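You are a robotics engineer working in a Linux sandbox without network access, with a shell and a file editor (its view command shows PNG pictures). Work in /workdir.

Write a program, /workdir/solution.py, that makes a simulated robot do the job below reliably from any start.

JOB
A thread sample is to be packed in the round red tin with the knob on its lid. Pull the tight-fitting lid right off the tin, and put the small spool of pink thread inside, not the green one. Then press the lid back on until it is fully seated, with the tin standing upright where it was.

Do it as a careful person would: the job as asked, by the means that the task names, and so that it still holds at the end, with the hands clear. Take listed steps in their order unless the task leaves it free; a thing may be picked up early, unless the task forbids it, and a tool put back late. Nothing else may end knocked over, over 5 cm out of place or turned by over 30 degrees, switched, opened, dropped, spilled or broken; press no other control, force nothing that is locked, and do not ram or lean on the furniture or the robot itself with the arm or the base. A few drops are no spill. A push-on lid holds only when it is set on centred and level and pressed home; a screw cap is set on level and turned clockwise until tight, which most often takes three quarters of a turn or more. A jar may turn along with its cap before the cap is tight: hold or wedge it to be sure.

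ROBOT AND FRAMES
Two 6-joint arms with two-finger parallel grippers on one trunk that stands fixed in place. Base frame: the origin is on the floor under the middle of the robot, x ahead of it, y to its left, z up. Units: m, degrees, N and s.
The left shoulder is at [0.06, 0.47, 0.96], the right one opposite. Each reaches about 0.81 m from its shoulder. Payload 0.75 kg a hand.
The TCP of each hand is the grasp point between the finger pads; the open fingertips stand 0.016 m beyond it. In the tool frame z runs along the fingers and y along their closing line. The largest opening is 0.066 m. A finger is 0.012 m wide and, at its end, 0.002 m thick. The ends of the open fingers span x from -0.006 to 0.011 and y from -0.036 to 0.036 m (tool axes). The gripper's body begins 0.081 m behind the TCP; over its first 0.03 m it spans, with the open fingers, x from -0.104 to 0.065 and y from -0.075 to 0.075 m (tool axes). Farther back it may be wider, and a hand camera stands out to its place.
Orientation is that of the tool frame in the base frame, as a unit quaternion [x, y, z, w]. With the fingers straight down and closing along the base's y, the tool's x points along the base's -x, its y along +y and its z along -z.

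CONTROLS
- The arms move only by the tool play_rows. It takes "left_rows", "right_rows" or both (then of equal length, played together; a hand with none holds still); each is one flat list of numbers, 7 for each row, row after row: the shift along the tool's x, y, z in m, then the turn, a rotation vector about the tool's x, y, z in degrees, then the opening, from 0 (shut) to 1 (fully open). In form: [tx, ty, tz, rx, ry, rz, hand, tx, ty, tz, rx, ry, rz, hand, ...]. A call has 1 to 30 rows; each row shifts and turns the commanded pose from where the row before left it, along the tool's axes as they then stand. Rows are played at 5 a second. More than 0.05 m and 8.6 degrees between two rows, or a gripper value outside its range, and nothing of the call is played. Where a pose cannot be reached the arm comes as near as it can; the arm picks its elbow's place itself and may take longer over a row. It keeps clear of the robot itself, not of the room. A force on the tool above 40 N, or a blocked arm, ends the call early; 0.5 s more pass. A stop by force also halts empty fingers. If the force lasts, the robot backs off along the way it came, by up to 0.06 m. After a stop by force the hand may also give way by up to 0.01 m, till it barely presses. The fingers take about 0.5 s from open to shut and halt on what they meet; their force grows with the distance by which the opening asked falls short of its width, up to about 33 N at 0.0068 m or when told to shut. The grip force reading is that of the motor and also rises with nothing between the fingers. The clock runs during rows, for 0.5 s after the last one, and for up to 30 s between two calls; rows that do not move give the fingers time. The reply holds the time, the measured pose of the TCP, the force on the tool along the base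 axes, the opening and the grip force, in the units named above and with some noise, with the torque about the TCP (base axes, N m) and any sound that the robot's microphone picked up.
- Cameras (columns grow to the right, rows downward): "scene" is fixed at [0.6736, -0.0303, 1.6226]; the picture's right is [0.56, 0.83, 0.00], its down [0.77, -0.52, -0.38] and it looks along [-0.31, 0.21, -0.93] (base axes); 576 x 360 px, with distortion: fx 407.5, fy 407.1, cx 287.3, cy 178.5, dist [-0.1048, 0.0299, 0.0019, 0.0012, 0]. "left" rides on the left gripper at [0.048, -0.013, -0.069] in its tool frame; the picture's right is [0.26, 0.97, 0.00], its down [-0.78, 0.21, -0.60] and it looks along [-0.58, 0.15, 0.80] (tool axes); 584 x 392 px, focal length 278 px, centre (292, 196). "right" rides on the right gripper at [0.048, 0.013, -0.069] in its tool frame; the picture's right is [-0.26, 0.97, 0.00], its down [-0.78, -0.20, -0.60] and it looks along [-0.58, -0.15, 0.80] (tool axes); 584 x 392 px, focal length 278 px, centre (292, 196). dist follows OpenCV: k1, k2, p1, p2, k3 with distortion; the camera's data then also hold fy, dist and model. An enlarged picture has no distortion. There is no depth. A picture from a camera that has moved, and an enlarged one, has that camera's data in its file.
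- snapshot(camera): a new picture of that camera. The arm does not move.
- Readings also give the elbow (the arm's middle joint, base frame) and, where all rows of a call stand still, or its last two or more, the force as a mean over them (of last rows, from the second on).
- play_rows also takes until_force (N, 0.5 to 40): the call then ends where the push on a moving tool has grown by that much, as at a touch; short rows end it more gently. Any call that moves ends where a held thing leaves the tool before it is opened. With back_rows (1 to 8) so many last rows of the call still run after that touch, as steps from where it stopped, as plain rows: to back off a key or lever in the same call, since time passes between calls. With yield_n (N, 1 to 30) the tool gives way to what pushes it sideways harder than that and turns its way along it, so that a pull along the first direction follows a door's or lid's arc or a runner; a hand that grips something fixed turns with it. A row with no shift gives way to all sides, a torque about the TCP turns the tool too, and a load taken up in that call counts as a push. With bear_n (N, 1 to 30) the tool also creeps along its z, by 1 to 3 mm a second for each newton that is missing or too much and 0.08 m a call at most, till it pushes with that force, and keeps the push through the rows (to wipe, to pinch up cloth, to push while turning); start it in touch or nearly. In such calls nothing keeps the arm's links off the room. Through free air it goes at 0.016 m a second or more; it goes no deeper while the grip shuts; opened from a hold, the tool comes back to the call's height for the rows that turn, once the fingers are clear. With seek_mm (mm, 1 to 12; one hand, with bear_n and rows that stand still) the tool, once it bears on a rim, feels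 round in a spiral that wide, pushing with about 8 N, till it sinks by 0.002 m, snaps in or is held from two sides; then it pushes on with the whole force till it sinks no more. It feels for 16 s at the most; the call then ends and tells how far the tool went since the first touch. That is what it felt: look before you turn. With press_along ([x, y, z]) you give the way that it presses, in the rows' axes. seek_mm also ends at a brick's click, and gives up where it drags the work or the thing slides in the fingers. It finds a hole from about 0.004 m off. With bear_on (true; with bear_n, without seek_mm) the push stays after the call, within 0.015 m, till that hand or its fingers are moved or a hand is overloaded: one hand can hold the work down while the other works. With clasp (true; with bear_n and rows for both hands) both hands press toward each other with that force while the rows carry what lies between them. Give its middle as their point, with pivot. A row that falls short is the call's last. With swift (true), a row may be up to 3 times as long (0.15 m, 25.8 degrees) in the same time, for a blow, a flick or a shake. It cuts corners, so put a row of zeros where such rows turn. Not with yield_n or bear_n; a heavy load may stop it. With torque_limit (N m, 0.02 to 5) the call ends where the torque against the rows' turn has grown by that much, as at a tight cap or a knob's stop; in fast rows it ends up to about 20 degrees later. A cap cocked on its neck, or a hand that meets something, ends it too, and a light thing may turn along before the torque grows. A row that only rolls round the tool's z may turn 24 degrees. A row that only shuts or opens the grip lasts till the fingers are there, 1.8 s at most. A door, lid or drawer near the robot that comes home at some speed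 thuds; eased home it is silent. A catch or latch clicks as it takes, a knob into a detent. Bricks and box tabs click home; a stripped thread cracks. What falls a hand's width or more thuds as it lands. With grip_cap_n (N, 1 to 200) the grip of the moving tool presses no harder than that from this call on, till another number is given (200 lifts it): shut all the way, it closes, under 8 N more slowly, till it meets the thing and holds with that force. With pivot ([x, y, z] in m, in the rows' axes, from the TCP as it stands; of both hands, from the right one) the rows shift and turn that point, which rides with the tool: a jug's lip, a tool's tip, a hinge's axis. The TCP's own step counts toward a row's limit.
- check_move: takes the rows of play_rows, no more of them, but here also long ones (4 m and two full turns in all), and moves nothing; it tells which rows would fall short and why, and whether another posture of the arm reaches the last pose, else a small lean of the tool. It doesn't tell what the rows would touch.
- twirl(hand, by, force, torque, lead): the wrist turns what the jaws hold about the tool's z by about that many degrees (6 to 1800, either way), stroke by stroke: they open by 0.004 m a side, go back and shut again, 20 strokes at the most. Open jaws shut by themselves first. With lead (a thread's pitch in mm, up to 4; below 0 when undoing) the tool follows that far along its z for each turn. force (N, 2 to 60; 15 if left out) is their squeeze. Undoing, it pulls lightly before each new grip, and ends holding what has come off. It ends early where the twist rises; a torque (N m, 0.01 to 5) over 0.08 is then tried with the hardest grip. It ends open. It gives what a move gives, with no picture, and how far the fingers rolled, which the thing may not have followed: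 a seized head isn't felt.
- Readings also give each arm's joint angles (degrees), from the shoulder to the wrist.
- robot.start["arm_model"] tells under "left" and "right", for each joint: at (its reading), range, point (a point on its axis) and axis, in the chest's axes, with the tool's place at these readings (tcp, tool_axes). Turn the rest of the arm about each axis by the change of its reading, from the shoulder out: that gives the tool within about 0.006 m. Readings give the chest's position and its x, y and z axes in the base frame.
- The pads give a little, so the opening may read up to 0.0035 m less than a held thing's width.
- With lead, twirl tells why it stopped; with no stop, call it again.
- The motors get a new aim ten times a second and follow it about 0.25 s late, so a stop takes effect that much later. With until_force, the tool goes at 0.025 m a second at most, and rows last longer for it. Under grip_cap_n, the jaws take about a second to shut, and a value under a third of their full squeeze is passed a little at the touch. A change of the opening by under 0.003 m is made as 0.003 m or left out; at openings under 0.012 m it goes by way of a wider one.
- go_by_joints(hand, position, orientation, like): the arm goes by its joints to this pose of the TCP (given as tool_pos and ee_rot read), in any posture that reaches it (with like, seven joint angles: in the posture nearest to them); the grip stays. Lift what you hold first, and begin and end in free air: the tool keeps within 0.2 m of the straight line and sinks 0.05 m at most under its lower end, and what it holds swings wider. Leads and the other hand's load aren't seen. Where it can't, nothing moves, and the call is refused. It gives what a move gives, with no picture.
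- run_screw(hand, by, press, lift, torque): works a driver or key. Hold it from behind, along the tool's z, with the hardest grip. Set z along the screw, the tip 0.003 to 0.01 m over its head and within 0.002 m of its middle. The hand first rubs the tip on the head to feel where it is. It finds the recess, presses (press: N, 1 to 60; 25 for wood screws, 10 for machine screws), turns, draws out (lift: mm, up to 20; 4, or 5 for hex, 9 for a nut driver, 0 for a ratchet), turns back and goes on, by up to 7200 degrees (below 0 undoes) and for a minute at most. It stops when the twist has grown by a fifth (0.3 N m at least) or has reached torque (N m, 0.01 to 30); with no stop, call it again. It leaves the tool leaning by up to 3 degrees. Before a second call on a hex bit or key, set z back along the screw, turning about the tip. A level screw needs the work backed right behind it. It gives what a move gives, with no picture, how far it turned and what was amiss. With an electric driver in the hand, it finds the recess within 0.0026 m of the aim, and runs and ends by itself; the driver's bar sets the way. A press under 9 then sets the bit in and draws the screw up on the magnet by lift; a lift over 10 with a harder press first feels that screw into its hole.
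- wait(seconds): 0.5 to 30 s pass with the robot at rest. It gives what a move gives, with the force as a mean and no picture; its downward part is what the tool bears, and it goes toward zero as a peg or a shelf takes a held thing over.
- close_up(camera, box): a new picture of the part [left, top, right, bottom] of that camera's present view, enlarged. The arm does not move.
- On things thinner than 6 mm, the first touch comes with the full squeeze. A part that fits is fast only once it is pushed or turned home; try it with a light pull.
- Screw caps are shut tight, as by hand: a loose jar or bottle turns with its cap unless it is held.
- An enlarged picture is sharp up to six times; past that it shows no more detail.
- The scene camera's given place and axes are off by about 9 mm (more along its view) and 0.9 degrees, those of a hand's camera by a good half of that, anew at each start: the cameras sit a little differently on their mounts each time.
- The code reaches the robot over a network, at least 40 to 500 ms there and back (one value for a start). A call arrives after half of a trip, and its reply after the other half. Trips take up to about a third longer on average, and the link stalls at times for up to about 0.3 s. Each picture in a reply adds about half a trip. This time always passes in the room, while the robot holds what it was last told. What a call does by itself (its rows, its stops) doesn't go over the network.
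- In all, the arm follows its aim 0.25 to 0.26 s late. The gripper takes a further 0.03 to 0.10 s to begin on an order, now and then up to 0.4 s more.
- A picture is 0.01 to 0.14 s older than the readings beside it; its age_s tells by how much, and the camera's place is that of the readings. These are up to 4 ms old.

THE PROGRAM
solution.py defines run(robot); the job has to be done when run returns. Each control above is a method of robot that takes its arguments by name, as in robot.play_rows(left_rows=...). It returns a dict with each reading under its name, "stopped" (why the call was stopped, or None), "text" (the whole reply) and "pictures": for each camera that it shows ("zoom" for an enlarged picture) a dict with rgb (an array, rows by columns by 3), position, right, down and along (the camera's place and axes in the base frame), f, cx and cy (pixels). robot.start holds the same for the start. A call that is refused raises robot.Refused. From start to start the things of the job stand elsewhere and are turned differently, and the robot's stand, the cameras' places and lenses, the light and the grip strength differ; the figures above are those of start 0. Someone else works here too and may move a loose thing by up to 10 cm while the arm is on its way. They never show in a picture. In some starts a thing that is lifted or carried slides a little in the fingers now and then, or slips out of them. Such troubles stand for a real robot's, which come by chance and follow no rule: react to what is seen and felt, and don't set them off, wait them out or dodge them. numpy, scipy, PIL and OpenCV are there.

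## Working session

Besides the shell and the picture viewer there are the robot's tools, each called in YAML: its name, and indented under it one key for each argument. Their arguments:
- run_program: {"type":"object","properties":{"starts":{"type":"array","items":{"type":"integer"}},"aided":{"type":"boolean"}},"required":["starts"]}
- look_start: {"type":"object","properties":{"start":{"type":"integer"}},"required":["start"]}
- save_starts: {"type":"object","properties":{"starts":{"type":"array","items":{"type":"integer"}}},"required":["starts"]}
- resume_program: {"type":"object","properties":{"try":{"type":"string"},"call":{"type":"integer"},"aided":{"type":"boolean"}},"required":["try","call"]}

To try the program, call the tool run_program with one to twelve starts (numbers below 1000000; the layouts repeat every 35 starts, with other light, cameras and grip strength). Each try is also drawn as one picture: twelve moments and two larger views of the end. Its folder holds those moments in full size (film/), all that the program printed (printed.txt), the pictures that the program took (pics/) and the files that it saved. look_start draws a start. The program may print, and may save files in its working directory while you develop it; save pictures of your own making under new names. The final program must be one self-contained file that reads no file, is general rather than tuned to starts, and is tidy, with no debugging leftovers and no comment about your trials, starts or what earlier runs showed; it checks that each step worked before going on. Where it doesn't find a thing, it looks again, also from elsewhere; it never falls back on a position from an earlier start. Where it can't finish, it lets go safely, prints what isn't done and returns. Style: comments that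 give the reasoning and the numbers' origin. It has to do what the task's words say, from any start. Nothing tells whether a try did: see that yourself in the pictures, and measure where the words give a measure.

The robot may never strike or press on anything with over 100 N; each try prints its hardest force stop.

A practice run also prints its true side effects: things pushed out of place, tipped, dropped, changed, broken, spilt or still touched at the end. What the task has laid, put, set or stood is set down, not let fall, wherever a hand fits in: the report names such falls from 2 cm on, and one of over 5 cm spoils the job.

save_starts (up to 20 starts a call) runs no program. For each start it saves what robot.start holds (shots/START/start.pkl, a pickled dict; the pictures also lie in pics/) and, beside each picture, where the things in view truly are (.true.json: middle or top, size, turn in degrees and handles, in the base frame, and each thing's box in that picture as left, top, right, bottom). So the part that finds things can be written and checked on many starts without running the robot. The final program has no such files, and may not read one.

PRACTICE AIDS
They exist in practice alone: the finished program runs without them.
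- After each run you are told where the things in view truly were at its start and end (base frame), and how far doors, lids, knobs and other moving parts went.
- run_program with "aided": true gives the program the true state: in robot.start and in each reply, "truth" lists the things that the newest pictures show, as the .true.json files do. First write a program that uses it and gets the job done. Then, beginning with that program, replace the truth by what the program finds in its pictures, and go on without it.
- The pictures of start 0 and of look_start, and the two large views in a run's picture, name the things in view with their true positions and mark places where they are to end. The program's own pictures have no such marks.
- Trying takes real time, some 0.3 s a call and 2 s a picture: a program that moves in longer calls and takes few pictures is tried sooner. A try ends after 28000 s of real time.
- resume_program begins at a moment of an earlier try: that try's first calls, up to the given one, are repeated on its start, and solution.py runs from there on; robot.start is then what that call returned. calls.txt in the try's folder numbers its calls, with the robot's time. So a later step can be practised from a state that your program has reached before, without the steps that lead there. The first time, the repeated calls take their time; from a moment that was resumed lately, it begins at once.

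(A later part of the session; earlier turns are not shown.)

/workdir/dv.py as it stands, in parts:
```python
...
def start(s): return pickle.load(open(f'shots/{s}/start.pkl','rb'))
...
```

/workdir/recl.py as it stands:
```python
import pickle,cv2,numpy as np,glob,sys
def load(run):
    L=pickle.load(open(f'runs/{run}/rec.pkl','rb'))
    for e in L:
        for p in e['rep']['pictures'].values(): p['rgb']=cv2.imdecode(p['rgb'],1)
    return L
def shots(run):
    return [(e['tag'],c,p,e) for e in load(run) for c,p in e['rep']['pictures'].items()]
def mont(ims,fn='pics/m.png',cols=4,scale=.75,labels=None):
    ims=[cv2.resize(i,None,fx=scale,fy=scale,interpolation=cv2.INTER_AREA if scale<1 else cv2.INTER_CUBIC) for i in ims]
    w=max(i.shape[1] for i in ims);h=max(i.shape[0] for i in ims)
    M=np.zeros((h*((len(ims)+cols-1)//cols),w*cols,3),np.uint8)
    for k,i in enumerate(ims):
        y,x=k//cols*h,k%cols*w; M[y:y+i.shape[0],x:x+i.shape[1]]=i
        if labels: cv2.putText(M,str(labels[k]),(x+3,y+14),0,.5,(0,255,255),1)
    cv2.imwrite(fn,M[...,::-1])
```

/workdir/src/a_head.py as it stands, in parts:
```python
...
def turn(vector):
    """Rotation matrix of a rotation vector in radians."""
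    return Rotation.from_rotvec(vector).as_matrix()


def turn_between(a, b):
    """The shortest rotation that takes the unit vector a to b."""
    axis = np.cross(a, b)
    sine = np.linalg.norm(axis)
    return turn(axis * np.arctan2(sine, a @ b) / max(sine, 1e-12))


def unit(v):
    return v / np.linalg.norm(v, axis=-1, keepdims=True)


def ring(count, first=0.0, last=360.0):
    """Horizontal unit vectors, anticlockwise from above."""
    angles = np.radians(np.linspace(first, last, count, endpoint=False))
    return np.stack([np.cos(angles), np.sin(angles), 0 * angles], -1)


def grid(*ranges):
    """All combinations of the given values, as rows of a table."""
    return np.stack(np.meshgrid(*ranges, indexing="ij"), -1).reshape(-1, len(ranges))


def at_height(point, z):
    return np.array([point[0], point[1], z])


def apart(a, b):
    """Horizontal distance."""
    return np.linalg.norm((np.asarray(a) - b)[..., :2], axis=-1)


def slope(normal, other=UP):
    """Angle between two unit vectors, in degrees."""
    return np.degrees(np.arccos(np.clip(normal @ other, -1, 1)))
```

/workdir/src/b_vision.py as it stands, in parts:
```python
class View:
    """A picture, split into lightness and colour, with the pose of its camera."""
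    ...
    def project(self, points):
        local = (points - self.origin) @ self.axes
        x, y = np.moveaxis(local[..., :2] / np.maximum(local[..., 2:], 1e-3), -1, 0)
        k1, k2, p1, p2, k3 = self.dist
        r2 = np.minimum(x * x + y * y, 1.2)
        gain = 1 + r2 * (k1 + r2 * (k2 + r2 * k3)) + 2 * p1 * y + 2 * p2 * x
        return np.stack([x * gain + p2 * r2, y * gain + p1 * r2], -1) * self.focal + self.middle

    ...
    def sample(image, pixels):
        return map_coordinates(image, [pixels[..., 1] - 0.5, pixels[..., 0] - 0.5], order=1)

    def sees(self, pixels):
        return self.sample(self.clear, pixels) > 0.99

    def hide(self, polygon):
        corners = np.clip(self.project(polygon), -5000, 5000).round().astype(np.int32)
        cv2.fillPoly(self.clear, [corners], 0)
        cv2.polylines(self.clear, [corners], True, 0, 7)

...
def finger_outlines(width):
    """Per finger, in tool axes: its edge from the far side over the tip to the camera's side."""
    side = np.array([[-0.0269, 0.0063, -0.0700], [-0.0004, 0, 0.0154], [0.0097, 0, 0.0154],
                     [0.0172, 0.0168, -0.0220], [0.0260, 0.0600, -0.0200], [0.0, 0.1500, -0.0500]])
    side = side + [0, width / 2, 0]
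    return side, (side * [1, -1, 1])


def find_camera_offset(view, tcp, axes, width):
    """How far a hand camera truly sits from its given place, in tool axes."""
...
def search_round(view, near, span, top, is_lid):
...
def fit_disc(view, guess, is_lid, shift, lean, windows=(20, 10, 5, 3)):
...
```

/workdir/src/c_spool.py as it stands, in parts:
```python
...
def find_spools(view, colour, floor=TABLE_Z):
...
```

```bash
cd /workdir && cat > src/d_arm.py <<'E'
class Setback(Exception):
    """A step did not work. The job goes on from a fresh look."""


JOINTS = [0, 1, 3, 4, 5, 6]
DOWN = np.diag([-1.0, 1.0, -1.0])
PAD_X = 0.004
WRIST_TO_TCP = 0.2
REACH = 0.58
TRAVEL_Z = 0.865
LEAD = np.radians([[0.12, -0.2, -0.12, 0.2, 0.2, 0.15], [-0.12, -2.5, -0.85, -0.2, -0.2, -0.2]])
LEAD_RANGE = np.radians([0.2, 1.3, 0.7, 0.2, 0.4, 0.2])
STIFFNESS = np.array([215.0, 215.0, 215.0, 100.0, 100.0, 100.0])


def tool_axes(heading, tilt):
    return turn(np.radians([0, 0, heading])) @ turn(np.radians([0, -tilt, 0])) @ DOWN


def stand_off(point, axes, distance):
    return point - axes @ [min(PAD_X, 0.026 - 0.325 * distance), 0, distance]


class Arm:
    def __init__(self, robot, name):
        self.robot, self.name = robot, name
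        model, chest = robot.start["arm_model"][name], np.array(robot.start["chest position"])
        self.zero = np.radians(model["at"])[JOINTS]
        self.limits = np.radians(model["range"])[JOINTS].T
        self.points = np.array(model["point"])[JOINTS] + chest
        self.pivots = unit(np.array(model["axis"], float)[JOINTS])
        self.zero_tcp = np.array(model["tcp"]) + chest
        self.zero_axes = Rotation.from_matrix(np.array(model["tool_axes"]).T).as_matrix()
        self.shoulder = self.points[1]
        self.lead = LEAD.copy()
        self.lean, self.bias = np.eye(3), np.zeros(3)
        self.opening, self.taken_from, self.parked = 1.0, None, False
        self.camera_offset = self.white = None
        self.read(robot.start)
        self.command = self.joints
        self.look(robot.start)

    def forward(self, joints):
        axes, shift, points, pivots = np.eye(3), np.zeros(3), [], []
        for point, pivot, part in zip(self.points, self.pivots,
                                      turn(self.pivots * (joints - self.zero)[:, None])):
            points.append(axes @ point + shift)
            pivots.append(axes @ pivot)
            shift, axes = shift + axes @ (point - part @ point), axes @ part
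        tcp = axes @ self.zero_tcp + shift
        return tcp, axes @ self.zero_axes, np.hstack([np.cross(pivots, tcp - points), pivots]).T

    def inverse(self, tcp, axes, joints):
        for _ in range(60):
            at, turned, jacobian = self.forward(joints)
            error = np.r_[tcp - at, Rotation.from_matrix(axes @ turned.T).as_rotvec()]
            if np.abs(error).max() < 1e-5:
                return joints
            step = jacobian.T @ np.linalg.solve(jacobian @ jacobian.T + 1e-5 * np.eye(6), error)
            joints = np.clip(joints + step * min(1, 0.3 / np.abs(step).max()), *self.limits)
        raise Setback(f"the {self.name} arm cannot reach {np.round(tcp, 3)}")

    def heading(self, point):
        return np.degrees(np.arctan2(point[1] - self.shoulder[1], point[0] - self.shoulder[0]))

    def stretch(self, tcp, axes):
        return np.linalg.norm(tcp - WRIST_TO_TCP * axes[:, 2] - self.shoulder, axis=-1)

    def facing(self, point, distance, tilt=0):
        """Tool axes in the arm's plane, with the least tilt that reaches that far before the point."""
        for tilt in range(int(tilt), 61, 5):
            axes = tool_axes(self.heading(point), tilt)
            tcp = stand_off(point, axes, distance)
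            if self.stretch(at_height(tcp, max(tcp[2], TRAVEL_Z)), axes) < REACH:
                return axes
        raise Setback(f"the {self.name} arm cannot reach {np.round(point, 3)}")

    def lean_at(self, tcp):
        heading = turn(np.radians([0, 0, self.heading(tcp)]))
        return heading @ self.lean @ heading.T

    def correct(self, seen, height):
        """Take a disc that is known to lie level at that height as the measure of the readings' error."""
        level = turn_between(seen.normal, UP)
        centre = self.tcp + level @ (seen.centre - self.tcp)
        heading = turn(np.radians([0, 0, self.heading(self.tcp)]))
        self.lean = heading.T @ level @ heading @ self.lean
        self.bias[2] += height - centre[2]
        self.read(self.reply)
        return Disc(at_height(centre, height), UP)

    def read(self, reply):
        self.reply = reply
        tcp = np.array(reply[self.name + "_tool_pos"])
        axes = Rotation.from_quat(reply[self.name + "_ee_rot"]).as_matrix()
        self.joints = self.inverse(tcp, axes, np.radians(reply[self.name + "_joint angles"])[JOINTS])
        self.tcp = tcp + self.bias
        self.axes = self.lean_at(self.tcp) @ axes
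        self.width = reply[self.name + "_gripper_width"]

    def look(self, reply=None):
        picture = (reply or self.robot.snapshot(camera=self.name))["pictures"][self.name]
        view = View(picture, self.white)
        lean = self.lean_at(self.tcp)
        view.origin = self.tcp + lean @ (view.origin + self.bias - self.tcp)
        view.axes = lean @ view.axes
        self.white = view.white
        if self.camera_offset is None and self.width > 0.06:
            self.camera_offset = find_camera_offset(view, self.tcp, self.axes, self.width)
        if self.camera_offset is not None:
            view.origin = view.origin + self.axes @ self.camera_offset
        for finger in finger_outlines(self.width):
            view.hide(self.tcp + finger @ self.axes.T)
        return view

    def play(self, commands):
        rows, last = [], self.command
        tcp, axes, _ = self.forward(last)
        for command in commands:
            parts = 1 + int(np.abs(self.forward(command)[0] - tcp).max() / 0.028
                            + Rotation.from_matrix(axes.T @ self.forward(command)[1]).magnitude() / 0.3)
            parts = max(parts, 1 + int(Rotation.from_matrix(axes.T @ self.forward(command)[1]).magnitude() / 0.14))
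            for share in np.arange(1, parts + 1) / parts:
                to, turned, _ = self.forward(last + share * (command - last))
                spin = Rotation.from_matrix(axes.T @ turned).as_rotvec(degrees=True)
                rows.append([*(axes.T @ (to - tcp)), *spin, self.opening])
                tcp, axes = to, turned
            last = command
        for first in range(0, len(rows), 30):
            self.read(self.robot.play_rows(**{self.name + "_rows": np.ravel(rows[first:first + 30]).tolist()}))
            if self.reply["stopped"]:
                self.command = self.joints
                raise Setback(f"the {self.name} arm stopped: {self.reply['stopped']}")
        self.command = last

    def move(self, tcp, axes, step=0.02, free=True):
        self.parked = False
        spin = Rotation.from_matrix(axes @ self.axes.T).as_rotvec()
        length = max(np.linalg.norm(tcp - self.tcp), 0.17 * np.linalg.norm(spin), 1e-6)
        joints = turned_at = self.joints
        lead, sense, run = self.command - joints, np.zeros(6), np.zeros(6)
        done, commands = 0.0, []
        while done < length:
            done += min(step, 0.004 + done, max(0.0025, (length - done) / 2))
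            share = min(1, done / length)
            point = self.tcp + share * (tcp - self.tcp)
            before = joints
            joints = self.inverse(point - self.bias, self.lean_at(point).T @ turn(share * spin) @ self.axes, joints)
            moving = np.abs(joints - turned_at) > np.radians(0.08)
            now = np.where(moving, np.sign(joints - turned_at), sense)
            run = np.where(now == sense, run, 0) + np.abs(joints - before)
            sense, turned_at = now, np.where(moving, joints, turned_at)
            lead = np.select([sense > 0, sense < 0], self.lead, lead)
            commands += [joints + lead] if commands else [before + lead, joints + lead]
        self.play(commands + commands[-1:])
        if free:
            ran = np.array([sense > 0, sense < 0]) & (run > np.radians(0.25))
            self.lead += 0.5 * ran * (self.command - self.joints - self.lead)
            self.lead = np.clip(self.lead, LEAD - LEAD_RANGE, LEAD + LEAD_RANGE)
        return np.linalg.norm(self.tcp - tcp)

    def settle(self, tcp, axes, within, step=0.01):
        for _ in range(4):
            if self.move(tcp, axes, step) < within:
                break

    def rise(self):
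        if self.tcp[2] < TRAVEL_Z - 0.006:
            self.move(at_height(self.tcp, TRAVEL_Z), self.axes, 0.012)

    def travel(self, tcp, axes):
        self.rise()
        self.move(at_height(tcp, max(tcp[2], TRAVEL_Z)), axes, 0.025)
        if tcp[2] < TRAVEL_Z:
            self.move(tcp, axes)

    def lower(self, tcp, axes):
        """Go down till what is held bears on something; tell how far above tcp that was."""
        height = self.tcp[2] - tcp[2]
        while height > -0.014:
            height -= np.clip(height - 0.008, 0.005, 0.02)
            self.move(tcp + height * UP, axes, 0.008, free=False)
            if self.tcp[2] - tcp[2] - height > 0.004:
                break
        return self.tcp[2] - tcp[2]

    def push(self, force):
        """Press straight down with about that force (N)."""
        torque = -force * self.forward(self.joints)[2][2]
        friction = np.select([torque > 0.5, torque < -0.5], self.lead, self.lead.mean(0))
        target = self.joints + friction + torque / STIFFNESS
        self.play([self.command + share * (target - self.command) for share in (0.25, 0.5, 0.75, 1, 1)])

    def jaws(self, opening):
        self.opening = opening
        self.play([self.command] * 3)

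    def take(self, least, most):
        self.jaws(0.0)
        if not least < self.width < most:
            raise Setback(f"the fingers shut to {self.width:.4f} m, so the grip missed")
        self.taken_from = self.tcp, self.axes

    def let_go(self, opening):
        self.push(0)
        self.taken_from = None
        self.jaws(opening)
        self.rise()

    def park(self):
        if self.parked:
            return
        tcp = self.shoulder * [1, 1.1, 1] + [0.21, 0, 0.07]
        if self.tcp[2] < 0.95:
            self.rise()
            self.move(at_height(0.7 * self.tcp + 0.3 * tcp, 0.96), self.axes, 0.025)
        like = self.reply[self.name + "_joint angles"]
        self.read(self.robot.go_by_joints(hand=self.name, position=tcp.tolist(), like=like,
                                          orientation=Rotation.from_matrix(DOWN).as_quat().tolist()))
        self.command = self.inverse(tcp, DOWN, self.joints)
        self.parked = True


E
cat > src/e_job.py <<'E'
LID_ON_TABLE_Z = TABLE_Z + LID_DEPTH
KNOB_GRIP = 0.020
SPOOL_GRIP = 0.012
SPOOL_OPENING = 0.8

Obstacle = namedtuple("Obstacle", "centre radius top hollow")
Plan = namedtuple("Plan", "arm pick_axes place place_axes")


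def hand_points(opening):
    points = []
    for back in np.linspace(0, 0.097, 9):
        inner = 0.033 * opening
        outer = min(inner + 0.003 + 0.43 * back, 0.075)
        points.append(grid([-0.34 * back, 0.0095 + 0.3 * back], [-outer, -inner, inner, outer], [0.016 - back]))
    points.append(grid(np.linspace(-0.104, 0.065, 9), np.linspace(-0.075, 0.075, 7), [-0.081]))
    points.append(grid([0.036, 0.06], [-0.025, 0, 0.025], [-0.057, -0.07]))
    return np.vstack(points)


HAND = hand_points(SPOOL_OPENING)


def clearance(tcps, axes, obstacles):
    points = np.reshape(tcps, (-1, 1, 3)) + HAND @ axes.T
    least = np.inf
    for centre, radius, top, hollow in obstacles:
        beside = apart(points, centre) - radius
        beside = np.abs(beside) if hollow else np.maximum(beside, 0)
        least = min(least, np.hypot(beside, np.maximum(points[..., 2] - top, 0)).min())
    behind_tips = HAND[:, 2] < -0.03
    return min(least, points[:, behind_tips, 2].min() - TABLE_Z)


def bare_table(view, cells):
    pixels = view.project(cells)
    seen = view.sees(pixels)
    red, blue, light = (view.sample(cv2.GaussianBlur(image, (0, 0), 1.5), pixels)
                        for image in (view.red, view.blue, view.light))
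    plain = seen & (np.abs(red) < 0.12) & (np.abs(blue) < 0.12)
    if not plain.any():
        return plain
    return plain & (light > np.percentile(light[plain], 70) - 0.7)


class Job:
    def __init__(self, robot):
        self.robot = robot
        self.arms = [Arm(robot, "left"), Arm(robot, "right")]
        self.arm = self.tin = self.lid = self.spool = self.green = None
        self.scene, self.surveys, self.bad_spots = None, [], []
        self.untouched, self.lid_aside, self.released_inside = True, False, False
        self.packed = self.closed = False

    # Looking

    def only(self, arm):
        for other in self.arms:
            if other is not arm:
                other.park()
        return arm

    def nearer_arm(self, point):
        return min(self.arms, key=lambda arm: apart(arm.shoulder, point))

    def look_at(self, arm, point, distance, tilt=0):
        axes = self.only(arm).facing(point, distance, tilt)
        arm.travel(stand_off(point, axes, distance), axes)
        return arm.look()

    def survey(self, near):
        for side in (0, -0.2, 0.2, -0.4, 0.4, -0.6, 0.6):
            point = np.array([0.45 if self.tin is None else self.tin[0], near[1] + side, TABLE_Z + 0.02])
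            if abs(point[1]) < 0.7:
                view = self.look_at(self.nearer_arm(point), point, 0.3, 20)
                self.surveys.append(view)
                yield view

    def find_lid(self):
        tops = [SEATED_Z] if self.untouched else [LID_ON_TABLE_Z, SEATED_Z, RIM_Z + LID_DEPTH]

        def search(view, near, span):
            return max((search_round(view, near, span, top, True) for top in tops), key=lambda hit: hit[1])

        def guesses():
            if self.lid is not None:
                yield self.lid.centre
            self.only(None)
            self.scene = View(self.robot.snapshot(camera="scene")["pictures"]["scene"])
            centre, score = search(self.scene, [0.5, 0.0], (0.25, 0.7))
            if score > 0.35:
                yield centre
            for view in self.survey(np.zeros(3) if self.tin is None else self.tin):
                centre, score = search(view, [0.5, 0.0], (0.25, 0.7))
                if score > 0.5:
                    yield centre

        for guess in guesses():
            if self.untouched:
                self.arm = self.nearer_arm(guess)
            for _ in range(3):
                view = self.look_at(self.arm, guess, 0.12)
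                centre, score = search(view, guess, (0.12, 0.12))
                lid, support = fit_disc(view, Disc(centre, UP), True, 0.01, 4)
                if score < 0.4 or support < 0.6:
                    break
                if apart(lid.centre, guess) < 0.03:
                    self.note_lid(lid)
                    return
                guess = lid.centre
        raise Setback("the lid is not to be seen")

    def note_lid(self, lid):
        if self.untouched:
            lid = self.arm.correct(lid, SEATED_Z)
            self.tin = at_height(lid.centre, RIM_Z)
        self.lid = lid

    def find_rim(self, arm, distances, tilt=0):
        rim = self.tin
        for distance in distances:
            view = self.look_at(arm, rim + KNOB_GRIP * UP, distance, tilt)
            centre, score = search_round(view, rim, (0.12, 0.12) if distance > 0.05 else (0.016, 0.016), RIM_Z, False)
            found, support = fit_disc(view, Disc(centre, UP), False, 0.01, 0.15 if arm is self.arm else 2)
            if score < 0.4 or support < 0.6:
                raise Setback("the open tin is not to be seen")
            rim = found.centre
        if arm is self.arm or apart(rim, self.tin) > 0.03:
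            self.tin = rim
        else:
            arm.bias[:2] += (self.tin - rim)[:2]
            arm.read(arm.reply)

    def spools_in(self, view, near, within):
        def on_table(spool, match):
            return spool.match > match and abs(spool.centre[0] - self.tin[0]) < 0.25

        for green in find_spools(view, "green"):
            if on_table(green, 0.6) and slope(unit(view.origin - green.centre)) < 60:
                self.green = green.centre
                break
        return [spool for spool in find_spools(view, "pink")
                if on_table(spool, 0.62) and apart(spool.centre, near) < within]

    def find_spool(self):
        def guesses():
            if self.spool is not None:
                yield self.spool.centre
            for view in self.survey(self.tin - [0, 0.2, 0] if self.spool is None else self.spool.centre):
                yield from (spool.centre for spool in self.spools_in(view, self.tin, np.inf))
            yield at_height(self.tin, TABLE_Z + 0.02)

        for guess in guesses():
            arm = self.arm if apart(guess, self.tin) < TIN_RADIUS else self.nearer_arm(guess)
            for spool in self.spools_in(self.look_at(arm, guess, 0.16, 15), guess, 0.13):
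                if spool.match > 0.72:
                    self.spool = spool
                    return True
        return False

    # Planning

    def obstacles(self):
        things = [Obstacle(self.tin, TIN_RADIUS, RIM_Z, True)]
        if self.lid_aside:
            things.append(Obstacle(self.lid.centre, LID_RADIUS, LID_ON_TABLE_Z + 0.003, False))
            things.append(Obstacle(self.lid.centre, KNOB_RADIUS, LID_ON_TABLE_Z + KNOB_GRIP, False))
        if self.green is not None:
            things.append(Obstacle(self.green, SPOOL_RADIUS + 0.005, TABLE_Z + SPOOL_LENGTH, False))
        return things

    def free_table(self):
        """Table cells, each with its distance from the nearest thing or edge."""
        xs, ys = self.tin[0] + np.arange(-0.16, 0.25, 0.005), np.arange(-0.8, 0.8, 0.005)
        cells = grid(xs, ys, [TABLE_Z])
        bare = np.any([bare_table(view, cells) for view in [self.scene] + self.surveys], axis=0)
        bare = cv2.medianBlur(bare.reshape(len(xs), -1).astype(np.uint8), 3)
        room = 0.005 * distance_transform_edt(np.pad(bare, 1))[1:-1, 1:-1].ravel()
        for thing in self.obstacles():
            room = np.minimum(room, apart(cells, thing.centre) - thing.radius)
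        for spot in self.bad_spots:
            room[apart(cells, spot) < 0.05] = 0
        return cells, room

    def lid_spot(self, tilt):
        arm = self.arm
        for side in (None, 0.25, 0.5):
            if side is not None:
                point = at_height(self.tin + [0, side * np.sign(arm.shoulder[1]), 0], TABLE_Z)
                self.surveys.append(self.look_at(arm, point, 0.3, 10))
            cells, room = self.free_table()
            gap = np.minimum(room, apart(cells, self.spool.centre) - 0.05) - LID_RADIUS
            out = apart(cells, arm.shoulder) - WRIST_TO_TCP * np.sin(np.radians(tilt))
            usable = ((gap > 0.015) & (cells[:, 0] > self.tin[0] - 0.02)
                      & (np.hypot(out, TRAVEL_Z + WRIST_TO_TCP - arm.shoulder[2]) < REACH))
            if usable.any():
                cost = apart(cells, self.tin) + 0.2 * out - 3 * np.minimum(gap, 0.035)
                return at_height(cells[np.where(usable, cost, np.inf).argmin()], LID_ON_TABLE_Z)
        raise Setback("there is no free place for the lid")

    def grip_point(self, spool):
        return spool.centre + (SPOOL_GRIP if spool.axis[2] > 0.5 else 0.005) * UP

    def plan_spool(self):
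        obstacles, grip = self.obstacles(), self.grip_point(self.spool)
        standing = self.spool.axis[2] > 0.5
        height = TABLE_Z + grip[2] - self.spool.centre[2] + (SPOOL_LENGTH / 2 if standing else SPOOL_RADIUS)
        grip = at_height(grip, height)

        def rate(arm, point, heading, tilt, distances):
            axes = tool_axes(heading, tilt)
            tcps = [stand_off(point, axes, distance) for distance in distances]
            tcps += [at_height(tcps[0], TRAVEL_Z), at_height(tcps[-1], max(tcps[-1][2], TRAVEL_Z))]
            stretch = arm.stretch(np.array(tcps), axes).max()
            off = abs((heading - arm.heading(point) + 180) % 360 - 180)
            if stretch > REACH + 0.015 or off > 105:
                return np.inf, axes
            gap = clearance(tcps, axes, obstacles)
            return (off / 60 + 150 * max(0, 0.025 - gap) + 1000 * max(0, 0.008 - gap)
                    + 300 * max(0, stretch - REACH + 0.005)), axes

        def best(options):
            return min(options, key=lambda option: option[0])

        cells, room = self.free_table()
        nearness = apart(cells, self.arm.shoulder)
        usable = ((room > 0.05) & (cells[:, 0] > self.tin[0] - 0.06) & (apart(cells, grip) > 0.06)
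                  & (nearness < apart(grip, self.arm.shoulder) - 0.04))
        plans = []
        for arm in self.arms:
            swings = np.arange(-90, 91, 15)
            if standing:
                headings = arm.heading(grip) + swings
            else:
                headings = np.degrees(np.arctan2(self.spool.axis[1], self.spool.axis[0])) + np.arange(0, 360, 90)
            for tilt in range(15 if standing else 0, 56, 5):
                cost, pick = best(rate(arm, grip, heading, tilt, (0, 0.035, 0.07, 0.12)) for heading in headings)
                if cost == np.inf:
                    continue
                cost += tilt / 20
                inside = at_height(self.tin, height + TIN_FLOOR_Z - TABLE_Z)
                options = [(*rate(arm, inside + shift * ring(1, heading)[0], heading, tilt, (0,)),
                            inside + shift * ring(1, heading)[0])
                           for heading in arm.heading(inside) + swings[3:-3] for shift in (0, 0.012, 0.024)]
                extra, axes, place = best(options)
                plans.append((cost + extra + 0.3 * (arm is not self.arm), Plan(arm, pick, place, axes)))
                out = apart(cells, arm.shoulder) - WRIST_TO_TCP * np.sin(np.radians(tilt))
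                spots = usable & (out < REACH - 0.025) & (nearness > 0.55)
                if spots.any():
                    index = np.where(spots, nearness - np.minimum(room, 0.08), np.inf).argmin()
                    place = at_height(cells[index], height)
                    extra, axes = best(rate(arm, place, heading, tilt, (0,))
                                       for heading in arm.heading(place) + swings[3:-3])
                    plans.append((cost + extra + 4 + 30 * max(0, nearness[index] - 0.6), Plan(arm, pick, place, axes)))
        cost, plan = best(plans) if plans else (np.inf, None)
        if cost > 20:
            raise Setback("no hand can get at the pink spool")
        return plan

    # The lid

    def take_lid(self, tilt):
        arm = self.only(self.arm)
        level = arm.facing(self.lid.centre, 0, tilt)
        for distance in (0.07, 0.03, 0.008, 0):
            axes = turn_between(UP, self.lid.normal) @ level
            tcp = stand_off(self.lid.centre + KNOB_GRIP * self.lid.normal, axes, distance)
            if distance == 0:
                arm.move(tcp, axes, 0.004, free=False)
                break
            arm.travel(tcp, axes) if distance > 0.05 else arm.settle(tcp, axes, 0.003)
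            lid, support = fit_disc(arm.look(), self.lid, True, 0.005, 1.5)
            if support < 0.5:
                raise Setback("the lid is no longer where it was seen")
            self.note_lid(lid)
        arm.take(0.014, 0.024)
        self.untouched = self.lid_aside = False
        centre = arm.axes.T @ (self.lid.centre - arm.tcp)
        self.held = Disc(centre * [1, 0, 1], arm.axes.T @ self.lid.normal)
        arm.move(arm.tcp + 0.02 * self.lid.normal, arm.axes, 0.004, free=False)
        arm.rise()

    def see_held_lid(self):
        arm, view = self.arm, self.arm.look()
        knob = self.held.centre + KNOB_RISE * self.held.normal
        fits = []
        for swing in (0, 6, -6, 12, -12):
            normal = turn(np.radians([0, swing, 0])) @ self.held.normal
            guess = Disc(arm.tcp + arm.axes @ (knob - KNOB_RISE * normal), arm.axes @ normal)
            fits.append(fit_disc(view, guess, True, 0.002, 2))
            if fits[-1][1] > 0.8:
                break
        lid, support = max(fits, key=lambda fit: fit[1])
        if support > 0.5:
            self.held = Disc(arm.axes.T @ (lid.centre - arm.tcp), arm.axes.T @ lid.normal)

    def pose_for_lid(self, centre, tilt):
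        axes = tool_axes(self.arm.heading(centre), tilt)
        axes = turn_between(axes @ self.held.normal, UP) @ axes
        return centre - axes @ self.held.centre, axes

    def lid_tilt(self):
        return round(slope(-self.arm.facing(self.tin + KNOB_GRIP * UP, 0)[:, 2]))

    def lay_lid_aside(self):
        self.find_lid()
        if self.lid.centre[2] < LID_ON_TABLE_Z + 0.012 and slope(self.lid.normal) < 6 \
                and apart(self.lid.centre, self.tin) > TIN_RADIUS + LID_RADIUS + 0.008:
            self.lid_aside = True
            return
        if self.untouched:
            centre, score = search_round(self.scene, self.tin, (0.05, 0.05), SEATED_Z, True)
            if score > 0.35:
                self.scene.origin[:2] += (self.tin - centre)[:2]
        if self.spool is None and not self.find_spool():
            raise Setback("the pink spool is not to be seen")
        arm, tilt = self.arm, self.lid_tilt()
        spot = self.lid_spot(tilt)
        self.take_lid(tilt)
        self.see_held_lid()
        tcp, axes = self.pose_for_lid(spot, tilt)
        self.lid = Disc(spot, UP)
        arm.move(at_height(tcp, TRAVEL_Z), axes, 0.015)
        if arm.lower(tcp, axes) > 0.015:
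            self.bad_spots.append(spot)
            raise Setback("the lid met something above the table")
        arm.let_go(1.0)

    def close_tin(self):
        arm, tilt = self.arm, self.lid_tilt()
        self.find_rim(arm, (0.1, 0.04), tilt)
        seat = self.tin + (SEATED_Z - RIM_Z) * UP
        self.find_lid()
        self.take_lid(tilt)
        self.lid = Disc(seat, UP)
        tcp, axes = self.pose_for_lid(seat, tilt)
        arm.move(at_height(tcp, TRAVEL_Z), axes, 0.015)
        for nudge in [np.zeros(3), np.zeros(3), *(0.003 * ring(4))]:
            self.see_held_lid()
            tcp, axes = self.pose_for_lid(seat + nudge, tilt)
            arm.settle(tcp + 0.021 * UP, axes, 0.0012, 0.005)
            arm.lower(tcp, axes)
            arm.push(12)
            if arm.tcp[2] - tcp[2] < 0.006:
                break
            arm.move(tcp + 0.03 * UP, axes, 0.006, free=False)
        else:
            raise Setback("the lid does not slip over the rim")
        arm.push(26)
        arm.let_go(1.0)
        lid, support = fit_disc(self.look_at(arm, seat + KNOB_GRIP * UP, 0.04, tilt), self.lid, True, 0.005, 2)
        if support < 0.6 or lid.centre[2] - seat[2] > 0.002 or slope(lid.normal) > 1.5:
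            raise Setback("the lid is not fully seated")
        self.closed = True

    # The spool

    def pack_spool(self):
        if not self.find_spool():
            if not self.released_inside:
                raise Setback("the pink spool is not to be seen")
            self.packed = True
            return
        if apart(self.spool.centre, self.tin) < TIN_RADIUS - 0.005:
            self.packed = True
            return
        plan = self.plan_spool()
        into_tin = apart(plan.place, self.tin) < TIN_RADIUS
        if into_tin:
            before = self.tin
            self.find_rim(plan.arm, (0.1,))
            if apart(before, self.tin) > 0.006:
                plan = self.plan_spool()
                into_tin = apart(plan.place, self.tin) < TIN_RADIUS
        arm, axes = self.only(plan.arm), plan.pick_axes
        for distance, slack in ((0.12, 0.03), (0.07, 0.015), (0.03, 0.012), (0, 0.008)):
            tcp = stand_off(self.grip_point(self.spool), axes, distance)
            if distance > 0.1:
                arm.travel(tcp, axes)
                arm.jaws(SPOOL_OPENING)
            elif arm.move(tcp, axes, 0.01, free=distance > 0) > 0.009:
                raise Setback("the hand met something on its way to the spool")
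            seen = self.spools_in(arm.look(), self.spool.centre, slack)
            if not seen:
                raise Setback("the spool is no longer where it was seen")
            if distance > 0:
                self.spool = seen[0]
        arm.take(0.02, 0.047)
        offset = axes.T @ (self.grip_point(self.spool) - arm.tcp) * [1, 0, 1]
        self.spool = self.spool._replace(centre=at_height(plan.place, self.spool.centre[2]))
        tcp = at_height(plan.place - plan.place_axes @ offset, arm.tcp[2] + into_tin * (TIN_FLOOR_Z - TABLE_Z))
        arm.rise()
        arm.move(at_height(tcp, TRAVEL_Z), plan.place_axes, 0.015)
        if arm.lower(tcp, plan.place_axes) > 0.02:
            raise Setback("the spool met something on its way down")
        arm.let_go(SPOOL_OPENING)
        arm.jaws(1.0)
        self.released_inside = into_tin

    # The whole job

    def recover(self):
        for arm in self.arms:
            if arm.parked:
                continue
            self.robot.wait(seconds=1.5)
            if arm.taken_from is not None and arm.width > 0.01:
                tcp, axes = arm.taken_from
                arm.travel(at_height(tcp, TRAVEL_Z), axes)
                arm.lower(tcp, axes)
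            arm.let_go(max(arm.opening, SPOOL_OPENING))
            arm.jaws(1.0)

    def work(self):
        self.only(None)
        for _ in range(25):
            try:
                if not self.lid_aside:
                    self.lay_lid_aside()
                elif not self.packed:
                    self.pack_spool()
                else:
                    self.close_tin()
                    break
            except (Setback, self.robot.Refused) as setback:
                print(f"Trying again, because {setback}.")
                self.recover()
        self.only(None)


def run(robot):
    job = Job(robot)
    job.work()
    print("done" if job.closed else "not done")
E
cat > dev.py <<'E'


# ---------------- development only ----------------
import pickle as _pk, traceback as _tb, functools as _ft, builtins as _bi
np.set_printoptions(precision=1, suppress=True, linewidth=200)
_OUT = open('out.txt', 'w')
def P(*a):
    _bi.print(*a, file=_OUT); _OUT.flush()
def print(*a):
    _bi.print(*[str(x)[:110] for x in a]); P('PRINT', *a)
class Rec:
    def __init__(s, robot):
        s._r = robot; s.Refused = robot.Refused; s.start = robot.start; s.log = []; s.tag = ''; s.state = None; s.tru = {}; s.green = None; s.t = 0
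        s._keep('start', {}, robot.start)
    def _keep(s, name, kw, rep):
        d = {k: v for k, v in rep.items() if k not in ('pictures',)}
        if 'truth' in d:
            d['truth'] = [t for t in d['truth'] if t['name'] in ('trimmings tin', 'lid', 'thread spool')]
            for t in d['truth']:
                if t['name'] != 'thread spool': s.tru[t['name'][:3]] = t
            if s.green is None and s.tru: s.green = np.array(list(s.tru.values())[0]['centre']) + [0, -.35, 0]
            for t in d['truth']:
                if t['name'] == 'thread spool' and s.green is not None and apart(t['centre'], s.green) > .012: s.tru['sp'] = t
        d['pictures'] = {c: {**p, 'rgb': cv2.imencode('.jpg', p['rgb'][..., ::-1], [1, 97])[1]} for c, p in rep.get('pictures', {}).items()}
        if 't' in rep: s.t = rep['t']; s.state = {k: v for k, v in rep.items() if k not in ('pictures', 'text', 'truth', 'arm_model')}
        s.log.append(dict(call=name, kw=kw, rep=d, tag=s.tag, state=s.state, tru=dict(s.tru)))
    def __getattr__(s, name):
        f = getattr(s._r, name)
        def g(**kw):
            rep = f(**kw); s._keep(name, kw, rep); return rep
        return g
    def c(s, k): return np.array(s.tru[k]['centre']) if k in s.tru else np.full(3, np.nan)
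    def rel(s):
        if 'lid' not in s.tru or 'tri' not in s.tru: return ''
        return f"tin {s.c('tri')*1000} lid-tin {(s.c('lid')-s.c('tri'))*1000-[0,0,33]} tilt {s.tru['lid']['tilt']}"
_R = None; _STACK = []
def _wrap(owner, name, after):
    f = owner[name] if isinstance(owner, dict) else getattr(owner, name)
    def g(*a, **k):
        out = f(*a, **k); after(out, *a, **k); return out
    if isinstance(owner, dict): owner[name] = g
    else: setattr(owner, name, g)
def _step(name):
    f = getattr(Job, name)
    def g(*a, **k):
        P(f'== {name} t={_R.t} call={len(_R.log)}'); _STACK.append(name); _R.tag = name
        try: return f(*a, **k)
        finally: _STACK.pop(); _R.tag = _STACK[-1] if _STACK else ''
    setattr(Job, name, g)
for _n in ('find_lid', 'find_rim', 'find_spool', 'take_lid', 'see_held_lid', 'lay_lid_aside', 'close_tin', 'pack_spool', 'recover'): _step(_n)
def _mv(out, a, tcp, axes, step=0, free=True):
    P(f"  mv {a.name[0]} {a.tcp*1000} e {(a.tcp-tcp)*1000} r {np.degrees(Rotation.from_matrix(a.axes@axes.T).magnitude()):.1f} F {a.reply[a.name+'_wrist_force']} w {a.width}", _R.rel() if a.opening == 0 and a.width < .022 else '')
_wrap(Arm, 'move', _mv)
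_wrap(Arm, 'push', lambda o, a, f: P(f"  push {f} {a.tcp*1000} F {a.reply[a.name+'_wrist_force']} d {np.degrees(a.command-a.joints)}", _R.rel()))
_wrap(Arm, 'lower', lambda o, a, *x: P(f"  lowered {o*1000:.1f}"))
_wrap(Arm, 'take', lambda o, a, *x: P(f"  took w {a.width} {a.tcp*1000}"))
_wrap(globals(), 'fit_disc', lambda o, v, g, is_lid, *a, **k: P(f"  [{len(_R.log)-1}] fit {'lid' if is_lid else 'rim'} {o[0].centre*1000} n {np.degrees(o[0].normal[:2])} sup {o[1]:.2f} vs true {(o[0].centre-_R.c('lid' if is_lid else 'tri'))*1000+[0,0,2 if is_lid else -30]}"))
_wrap(globals(), 'find_spools', lambda o, v, c, *a: P(f"  [{len(_R.log)-1}] {c}", *[f"{s.centre*1000} {'UL'[int(s.axis[2]<.5)]} {s.match:.2f} vs {(s.centre-_R.c('sp'))*1000 if c=='pink' else ''};" for s in o if s.match > .55]) if o or c == 'pink' else 0)
_wrap(Job, 'plan_spool', lambda o, j: P(f"  plan {o.arm.name} tilt {slope(-o.pick_axes[:,2]):.0f} swing {np.degrees(np.arctan2(-o.pick_axes[0,1],o.pick_axes[1,1]))-o.arm.heading(j.spool.centre):.0f} place {o.place*1000} rel {(o.place-j.tin)*1000}"))
_wrap(Job, 'lid_spot', lambda o, j, t: P(f"  spot rel {(o-j.tin)*1000} tilt {t}"))
_run = run
def run(robot):
    global _R
    _R = Rec(robot)
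    try: _run(_R)
    except Exception:
        P(_tb.format_exc()); _bi.print('CRASH', _tb.format_exc()[-300:])
    finally:
        P('END t', _R.t, _R.rel()); _pk.dump(_R.log, open('rec.pkl', 'wb'))
E
cat > mk.sh <<'E'
#!/bin/sh
# mk.sh dev | final
cd /workdir
cat src/[a-e]_*.py > solution.py
[ "$1" = final ] || cat dev.py >> solution.py
python -c "import ast;ast.parse(open('solution.py').read())"
E
chmod +x mk.sh && ./mk.sh && python - <<'E'
s=open('recl.py').read()
s=s.replace("for p in e['rep']['pictures'].values(): p['rgb']=cv2.imdecode(p['rgb'],1)","for p in e['rep']['pictures'].values(): p['rgb']=cv2.imdecode(p['rgb'],1)[...,::-1 if 'tru' in e else 1].copy()")
open('recl.py','w').write(s)
E
```

```text
(no output)
```

run_program:
  starts: [0,18]
  aided: true

```text
start 0: the program ran to its end; ended at 1074 s after 569 calls; force stops 11, the hardest at 49 N; side effects: none; picture: runs/010_start0/film.png
truly, at the start (base frame, m): trimmings tin middle [0.505, 0.211, 0.78], turned -90.0 degrees; thread spool middle [0.538, -0.076, 0.771], turned 6.0 degrees; lid middle [0.505, 0.211, 0.813], turned -90.0 degrees; thread spool middle [0.505, -0.139, 0.771], turned -90.0 degrees
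truly, at the end (base frame, m): trimmings tin middle [0.515, 0.209, 0.78], turned -90.0 degrees; thread spool middle [0.501, 0.215, 0.775], turned 20.0 degrees; mug middle [0.465, -0.7, 0.797], turned -110.0 degrees; lid middle [0.516, 0.412, 0.767], turned -70.0 degrees
truly, parts that move: planner front cover turns from -2 (shut) to 190 (open) degrees: 184.8 at the start, 184.8 to 184.8 on the way, 184.8 at the end; planner back cover turns from 0 (shut) to 190 (open) degrees: 184.8 at the start, 184.8 to 184.8 on the way, 184.8 at the end
Trying again, because the left arm stopped: stopped in row 4 (left hand): the force on the tool passed its lim
Trying again, because the left arm stopped: stopped in row 5 (left hand): the force on the tool passed its lim
Trying again, because the left arm stopped: stopped in row 1 (left hand): the force on the tool passed its lim
Trying again, because the left arm stopped: stopped in row 5 (left hand): the force on the tool passed its lim
Trying again, because the left arm stopped: stopped in row 5 (left hand): the force on the tool passed its lim
Trying again, because the left arm stopped: stopped in row 5 (left hand): the force on the tool passed its lim
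Trying again, because the left arm stopped: stopped in row 5 (left hand): the force on the tool passed its lim
Trying again, because the left arm stopped: stopped in row 4 (left hand): the force on the tool passed its lim
Trying again, because the left arm stopped: stopped in row 4 (left hand): the force on the tool passed its lim
Trying again, because the left arm stopped: stopped in row 1 (left hand): the force on the tool passed its lim
Trying again, because the left arm stopped: stopped in row 5 (left hand): the force on the tool passed its lim
not done

start 18: the program ran to its end; ended at 1993 s after 829 calls; force stops 4, the hardest at 40 N; side effects: none; picture: runs/010_start18/film.png
truly, at the start (base frame, m): trimmings tin middle [0.505, -0.112, 0.78], turned -90.0 degrees; thread spool middle [0.473, -0.237, 0.771], turned -156.0 degrees; lid middle [0.505, -0.112, 0.813], turned -90.0 degrees; thread spool middle [0.505, -0.462, 0.771], turned -90.0 degrees
truly, at the end (base frame, m): trimmings tin middle [0.506, -0.092, 0.78], turned -89.0 degrees; thread spool middle [0.52, -0.081, 0.775], turned -174.0 degrees; thread spool middle [0.505, -0.462, 0.771], turned -90.0 degrees; mug middle [0.465, -0.75, 0.797], turned -110.0 degrees
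truly, parts that move: planner back cover turns from 0 (shut) to 190 (open) degrees: 184.8 at the start, 184.8 to 184.9 on the way, 184.9 at the end; planner front cover turns from -2 (shut) to 190 (open) degrees: 184.8 at the start, 184.8 to 184.9 on the way, 184.9 at the end; top right pedestal drawer slides from 0 (shut) to 393 (open) mm: 0 at the start, 0 to 0 on the way, 0 at the end; second right pedestal drawer slides from 0 (shut) to 393 (open) mm: 0 at the start, 0 to 0 on the way, 0 at the end; punch lever turns from 0 (shut) to 24 (open) degrees: -0 at the start, -0 to -0 on the way, -0 at the end
Trying again, because the right arm stopped: stopped in row 5 (right hand): the force on the tool passed its l
Trying again, because the right arm stopped: stopped in row 4 (right hand): the force on the tool passed its l
Trying again, because the lid does not slip over the rim.
Trying again, because the right arm stopped: stopped in row 4 (right hand): the force on the tool passed its l
Trying again, because the right arm stopped: stopped in row 5 (right hand): the force on the tool passed its l
Trying again, because the lid is not to be seen.
Trying again, because the lid is not to be seen.
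Trying again, because the lid is not to be seen.
Trying again, because the lid is not to be seen.
Trying again, because the lid is not to be seen.
Trying again, because the lid is not to be seen.
Trying again, because the lid is not to be seen.
Trying again, because the lid is not to be seen.
Trying again, because the lid is not to be seen.
Trying again, because the lid is not to be seen.
Trying again, because the lid is not to be seen.
Trying again, because the lid is not to be seen.
not done
```

```bash
cd /workdir && grep -n -m1 -B45 -A12 'PRINT' runs/010_start0/out.txt | cut -c1-190; echo; grep -n -E '==|PRINT|plan|spot' runs/010_start0/out.txt | head -30 | cut -c1-150
```

```text
94-  mv l [521.5 204.8 839.7] e [-0.1  1.9 -3.7] r 0.4 F [0.2, 0.9, 4.6] w 0.0221 
95-  mv l [519.4 202.4 821. ] e [-2.2 -0.5 -2.4] r 0.6 F [3.3, -1.7, 5.6] w 0.0221 
96-  mv l [519.4 202.2 801.6] e [-2.2 -0.7 -1.8] r 0.3 F [2.7, -1.6, 5.3] w 0.0221 
97-  mv l [521.6 201.5 794.4] e [-0.  -1.4 -0.3] r 0.2 F [-15.3, 8.1, 3.9] w 0.0221 
98-  mv l [519.8 203.2 786.9] e [-1.8  0.3 -2.8] r 0.2 F [3.8, -3.2, 5.7] w 0.0221 
99-  mv l [522.9 201.6 787.1] e [ 1.3 -1.3  2.4] r 0.4 F [-14.9, 8.2, 6.4] w 0.0221 
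100-  mv l [524.5 200.8 786.5] e [ 2.9 -2.1  6.8] r 1.0 F [8.1, -6.3, 13.4] w 0.0221 
101-  lowered -0.2
102-  push 0 [524.2 200.9 786.6] F [-1.2, 1.1, -2.1] d [ 0.  -1.3 -0.5 -0.   0.   0.2] tin [505. 211. 780.] lid-tin [ -9. 234. -46.] tilt 0
103-  mv l [525.9 199.3 865.7] e [ 1.8 -1.5  0.7] r 0.1 F [-0.3, -0.2, -8.2] w 0.0531 
104-== pack_spool t=183.9 call=94
105-== find_spool t=183.9 call=94
106-  mv l [459.7 238.7 922.6] e [ 0.4 -0.2  4.1] r 0.9 F [14.9, -9.0, -2.3] w 0.0659 
107-  [95] pink [524.3 203.1 770. ] U 0.89 vs [ 5.3  0.1 -5. ];
108-== close_tin t=187.0 call=96
109-== find_rim t=187.0 call=96
110-  mv l [502.2 215.3 927.2] e [-0.4  0.3 -1.3] r 0.6 F [-19.7, 10.2, -4.4] w 0.0659 
111-  [97] fit rim [507.9 211.8 808.6] n [-0.1 -0.1] sup 0.93 vs true [ 2.9  0.8 -1.4]
112-  mv l [510.9 209.8 869.4] e [-0.5  0.   0.9] r 0.1 F [4.3, -3.9, 5.4] w 0.0659 
113-  [99] fit rim [506.7 211.5 809.1] n [-0.1 -0.1] sup 0.96 vs true [ 1.7  0.5 -0.9]
114-== find_lid t=193.0 call=100
115-  mv l [485.7 446.1 886.2] e [ 1.4 -0.6  2.5] r 0.5 F [16.9, -1.4, -2.7] w 0.0659 
116-  [101] fit lid [497.7 445.7 763.5] n [ 0.6 -0.1] sup 0.97 vs true [ 1.7  0.7 -1.5]
117-== take_lid t=198.6 call=102
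118-  mv l [500.1 445.5 863.6] e [-1.8  0.1 -1.4] r 0.3 F [-16.0, -0.2, 1.2] w 0.0659 
119-  mv l [501.8 445.8 854.3] e [-0.1  0.4  0.9] r 0.3 F [3.7, 0.1, 6.5] w 0.0659 
120-  [104] fit lid [496.9 445.2 763.7] n [ 0.3 -0. ] sup 0.97 vs true [ 0.9  0.2 -1.3]
121-  mv l [499.7 444.1 813.1] e [-1.5 -0.9 -0.6] r 0.4 F [3.5, 0.2, 6.1] w 0.0659 
122-  [106] fit lid [496.4 444.8 764.3] n [ 0.2 -0. ] sup 0.96 vs true [ 0.4 -0.2 -0.7]
123-  mv l [500.4 444.4 791.5] e [-0.1 -0.1 -0.7] r 0.5 F [1.7, -1.0, 5.9] w 0.0659 
124-  [108] fit lid [496.4 444.5 764.2] n [ 0.1 -0.1] sup 0.95 vs true [ 0.4 -0.5 -0.8]
125-  mv l [500.4 445.1 784.2] e [-0.   0.9  0.1] r 0.3 F [5.0, 1.5, 5.4] w 0.0659 
126-  took w 0.0188 [500.4 444.5 784.8]
127-  mv l [500.9 445.1 802. ] e [ 0.5  0.7 -2.8] r 0.3 F [-1.9, 0.2, -10.7] w 0.0188 tin [505. 211. 780.] lid-tin [ -9. 234. -28.] tilt 1
128-  mv l [501.1 445.1 862.9] e [ 0.2  0.  -2.1] r 0.1 F [-1.5, -0.4, -9.6] w 0.0188 tin [505. 211. 780.] lid-tin [ -8. 234.  33.] tilt 1
129-  mv l [510.  209.5 863. ] e [-0.1 -0.1 -2. ] r 0.3 F [0.9, 0.6, 2.8] w 0.0188 tin [505. 211. 780.] lid-tin [ 0. -1. 32.] tilt 0
130-== see_held_lid t=221.0 call=114
131-  [114] fit lid [507.2 210.8 843.2] n [ 0.2 -0.1] sup 0.94 vs true [2.2 0.8 0.2]
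132-  mv l [509.  209.5 850.3] e [-0.4 -0.7 -0.5] r 0.1 F [3.9, -1.9, 4.4] w 0.0188 tin [505. 211. 780.] lid-tin [ 0. -1. 20.] tilt 0
133-  mv l [509.1 209.3 838.2] e [-0.3 -0.9  0.4] r 0.1 F [2.2, -1.0, 4.3] w 0.0188 tin [505. 211. 780.] lid-tin [ 0. -1.  8.] tilt 0
134-  mv l [509.  209.8 831.6] e [-0.4 -0.4 -1.2] r 0.1 F [-1.7, 0.0, 5.2] w 0.0188 tin [505. 211. 780.] lid-tin [0. 0. 1.] tilt 0
135-  mv l [509.6 209.9 830.1] e [ 0.2 -0.3  2.3] r 0.4 F [11.9, -6.5, 13.9] w 0.0188 tin [505. 211. 780.] lid-tin [ 0.  0. -0.] tilt 0
136-  mv l [509.8 209.9 830. ] e [ 0.4 -0.3  7.2] r 0.3 F [8.3, -6.1, 18.0] w 0.0188 tin [505. 211. 780.] lid-tin [ 0.  0. -0.] tilt 0
137-  lowered 0.2
138-  push 12 [509.5 210.  830.2] F [19.5, -9.9, 20.6] d [-0.1  1.5  0.7  0.2  0.2 -0.2] tin [505. 211. 780.] lid-tin [ 0.  0. -0.] tilt 0
139:PRINT Trying again, because the left arm stopped: stopped in row 4 (left hand): the force on the tool passed its limit at 40 N (the readings are from after the stop); the commanded pose 
140-== recover t=232.3 call=122
141-  mv l [511.4 209.6 872.1] e [ 2.  -0.3  7.1] r 0.8 F [1.3, -0.1, -9.3] w 0.019 tin [506. 211. 780.] lid-tin [ 1. -1. 42.] tilt 1
142-  mv l [502.8 442.6 869.9] e [ 2.4 -1.9  4.9] r 1.2 F [19.3, -2.1, -4.4] w 0.019 tin [506. 211. 780.] lid-tin [ -7. 232.  40.] tilt 1
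143-  mv l [502.5 443.5 859.5] e [ 2.1 -1.   9.6] r 1.3 F [4.2, 0.1, 4.0] w 0.019 tin [506. 211. 780.] lid-tin [ -8. 232.  30.] tilt 1
144-  lowered 74.7
145-  push 0 [502.  442.2 859.7] F [7.1, 0.3, -6.5] d [ 0.1 -1.1 -0.2 -0.6 -0.4  0.3] tin [506. 211. 780.] lid-tin [ -8. 231.  30.] tilt 1
146-== lay_lid_aside t=248.9 call=129
147-== find_lid t=248.9 call=129
148-  mv l [496.7 218.  941. ] e [ 1.3 -0.  11. ] r 1.2 F [-13.2, 8.4, -1.7] w 0.0659 
149-  [130] fit lid [454.1 349.3 824.4] n [ 0.4 -0.8] sup 0.04 vs true [-44.9 -91.7  59.4]
150-  mv l [429.7 306.8 965.8] e [ 1.  -0.9  5.8] r 0.8 F [16.6, -7.7, 2.1] w 0.0659 
151-  mv l [471.7 417.6 880.6] e [-1.4 -0.  -4.4] r 0.7 F [-15.5, 2.8, 1.3] w 0.0659 

1:== lay_lid_aside t=3.8 call=3
2:== find_lid t=3.8 call=3
5:== find_spool t=9.3 call=6
11:  spot rel [-15.  232.1 -45. ] tilt 0
12:== take_lid t=21.3 call=11
24:== see_held_lid t=44.4 call=23
37:== lay_lid_aside t=68.8 call=35
38:== find_lid t=68.8 call=35
41:== pack_spool t=71.0 call=37
42:== find_spool t=71.0 call=37
47:  plan right tilt 20 swing 15 place [451.5  15.  783.5] rel [ -55.  -196.6  -26.5]
69:== pack_spool t=123.2 call=64
70:== find_spool t=123.2 call=64
75:  plan left tilt 15 swing 0 place [516.9 205.6 786.5] rel [ 10.4  -6.  -23.5]
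76:== find_rim t=136.8 call=69
104:== pack_spool t=183.9 call=94
105:== find_spool t=183.9 call=94
108:== close_tin t=187.0 call=96
109:== find_rim t=187.0 call=96
114:== find_lid t=193.0 call=100
117:== take_lid t=198.6 call=102
130:== see_held_lid t=221.0 call=114
139:PRINT Trying again, because the left arm stopped: stopped in row 4 (left hand): the force on the tool passed its limit at 40 N (the readings are f
140:== recover t=232.3 call=122
146:== lay_lid_aside t=248.9 call=129
147:== find_lid t=248.9 call=129
155:== close_tin t=266.2 call=138
156:== find_rim t=266.2 call=138
161:== find_lid t=274.7 call=142
164:== take_lid t=280.2 call=144
```

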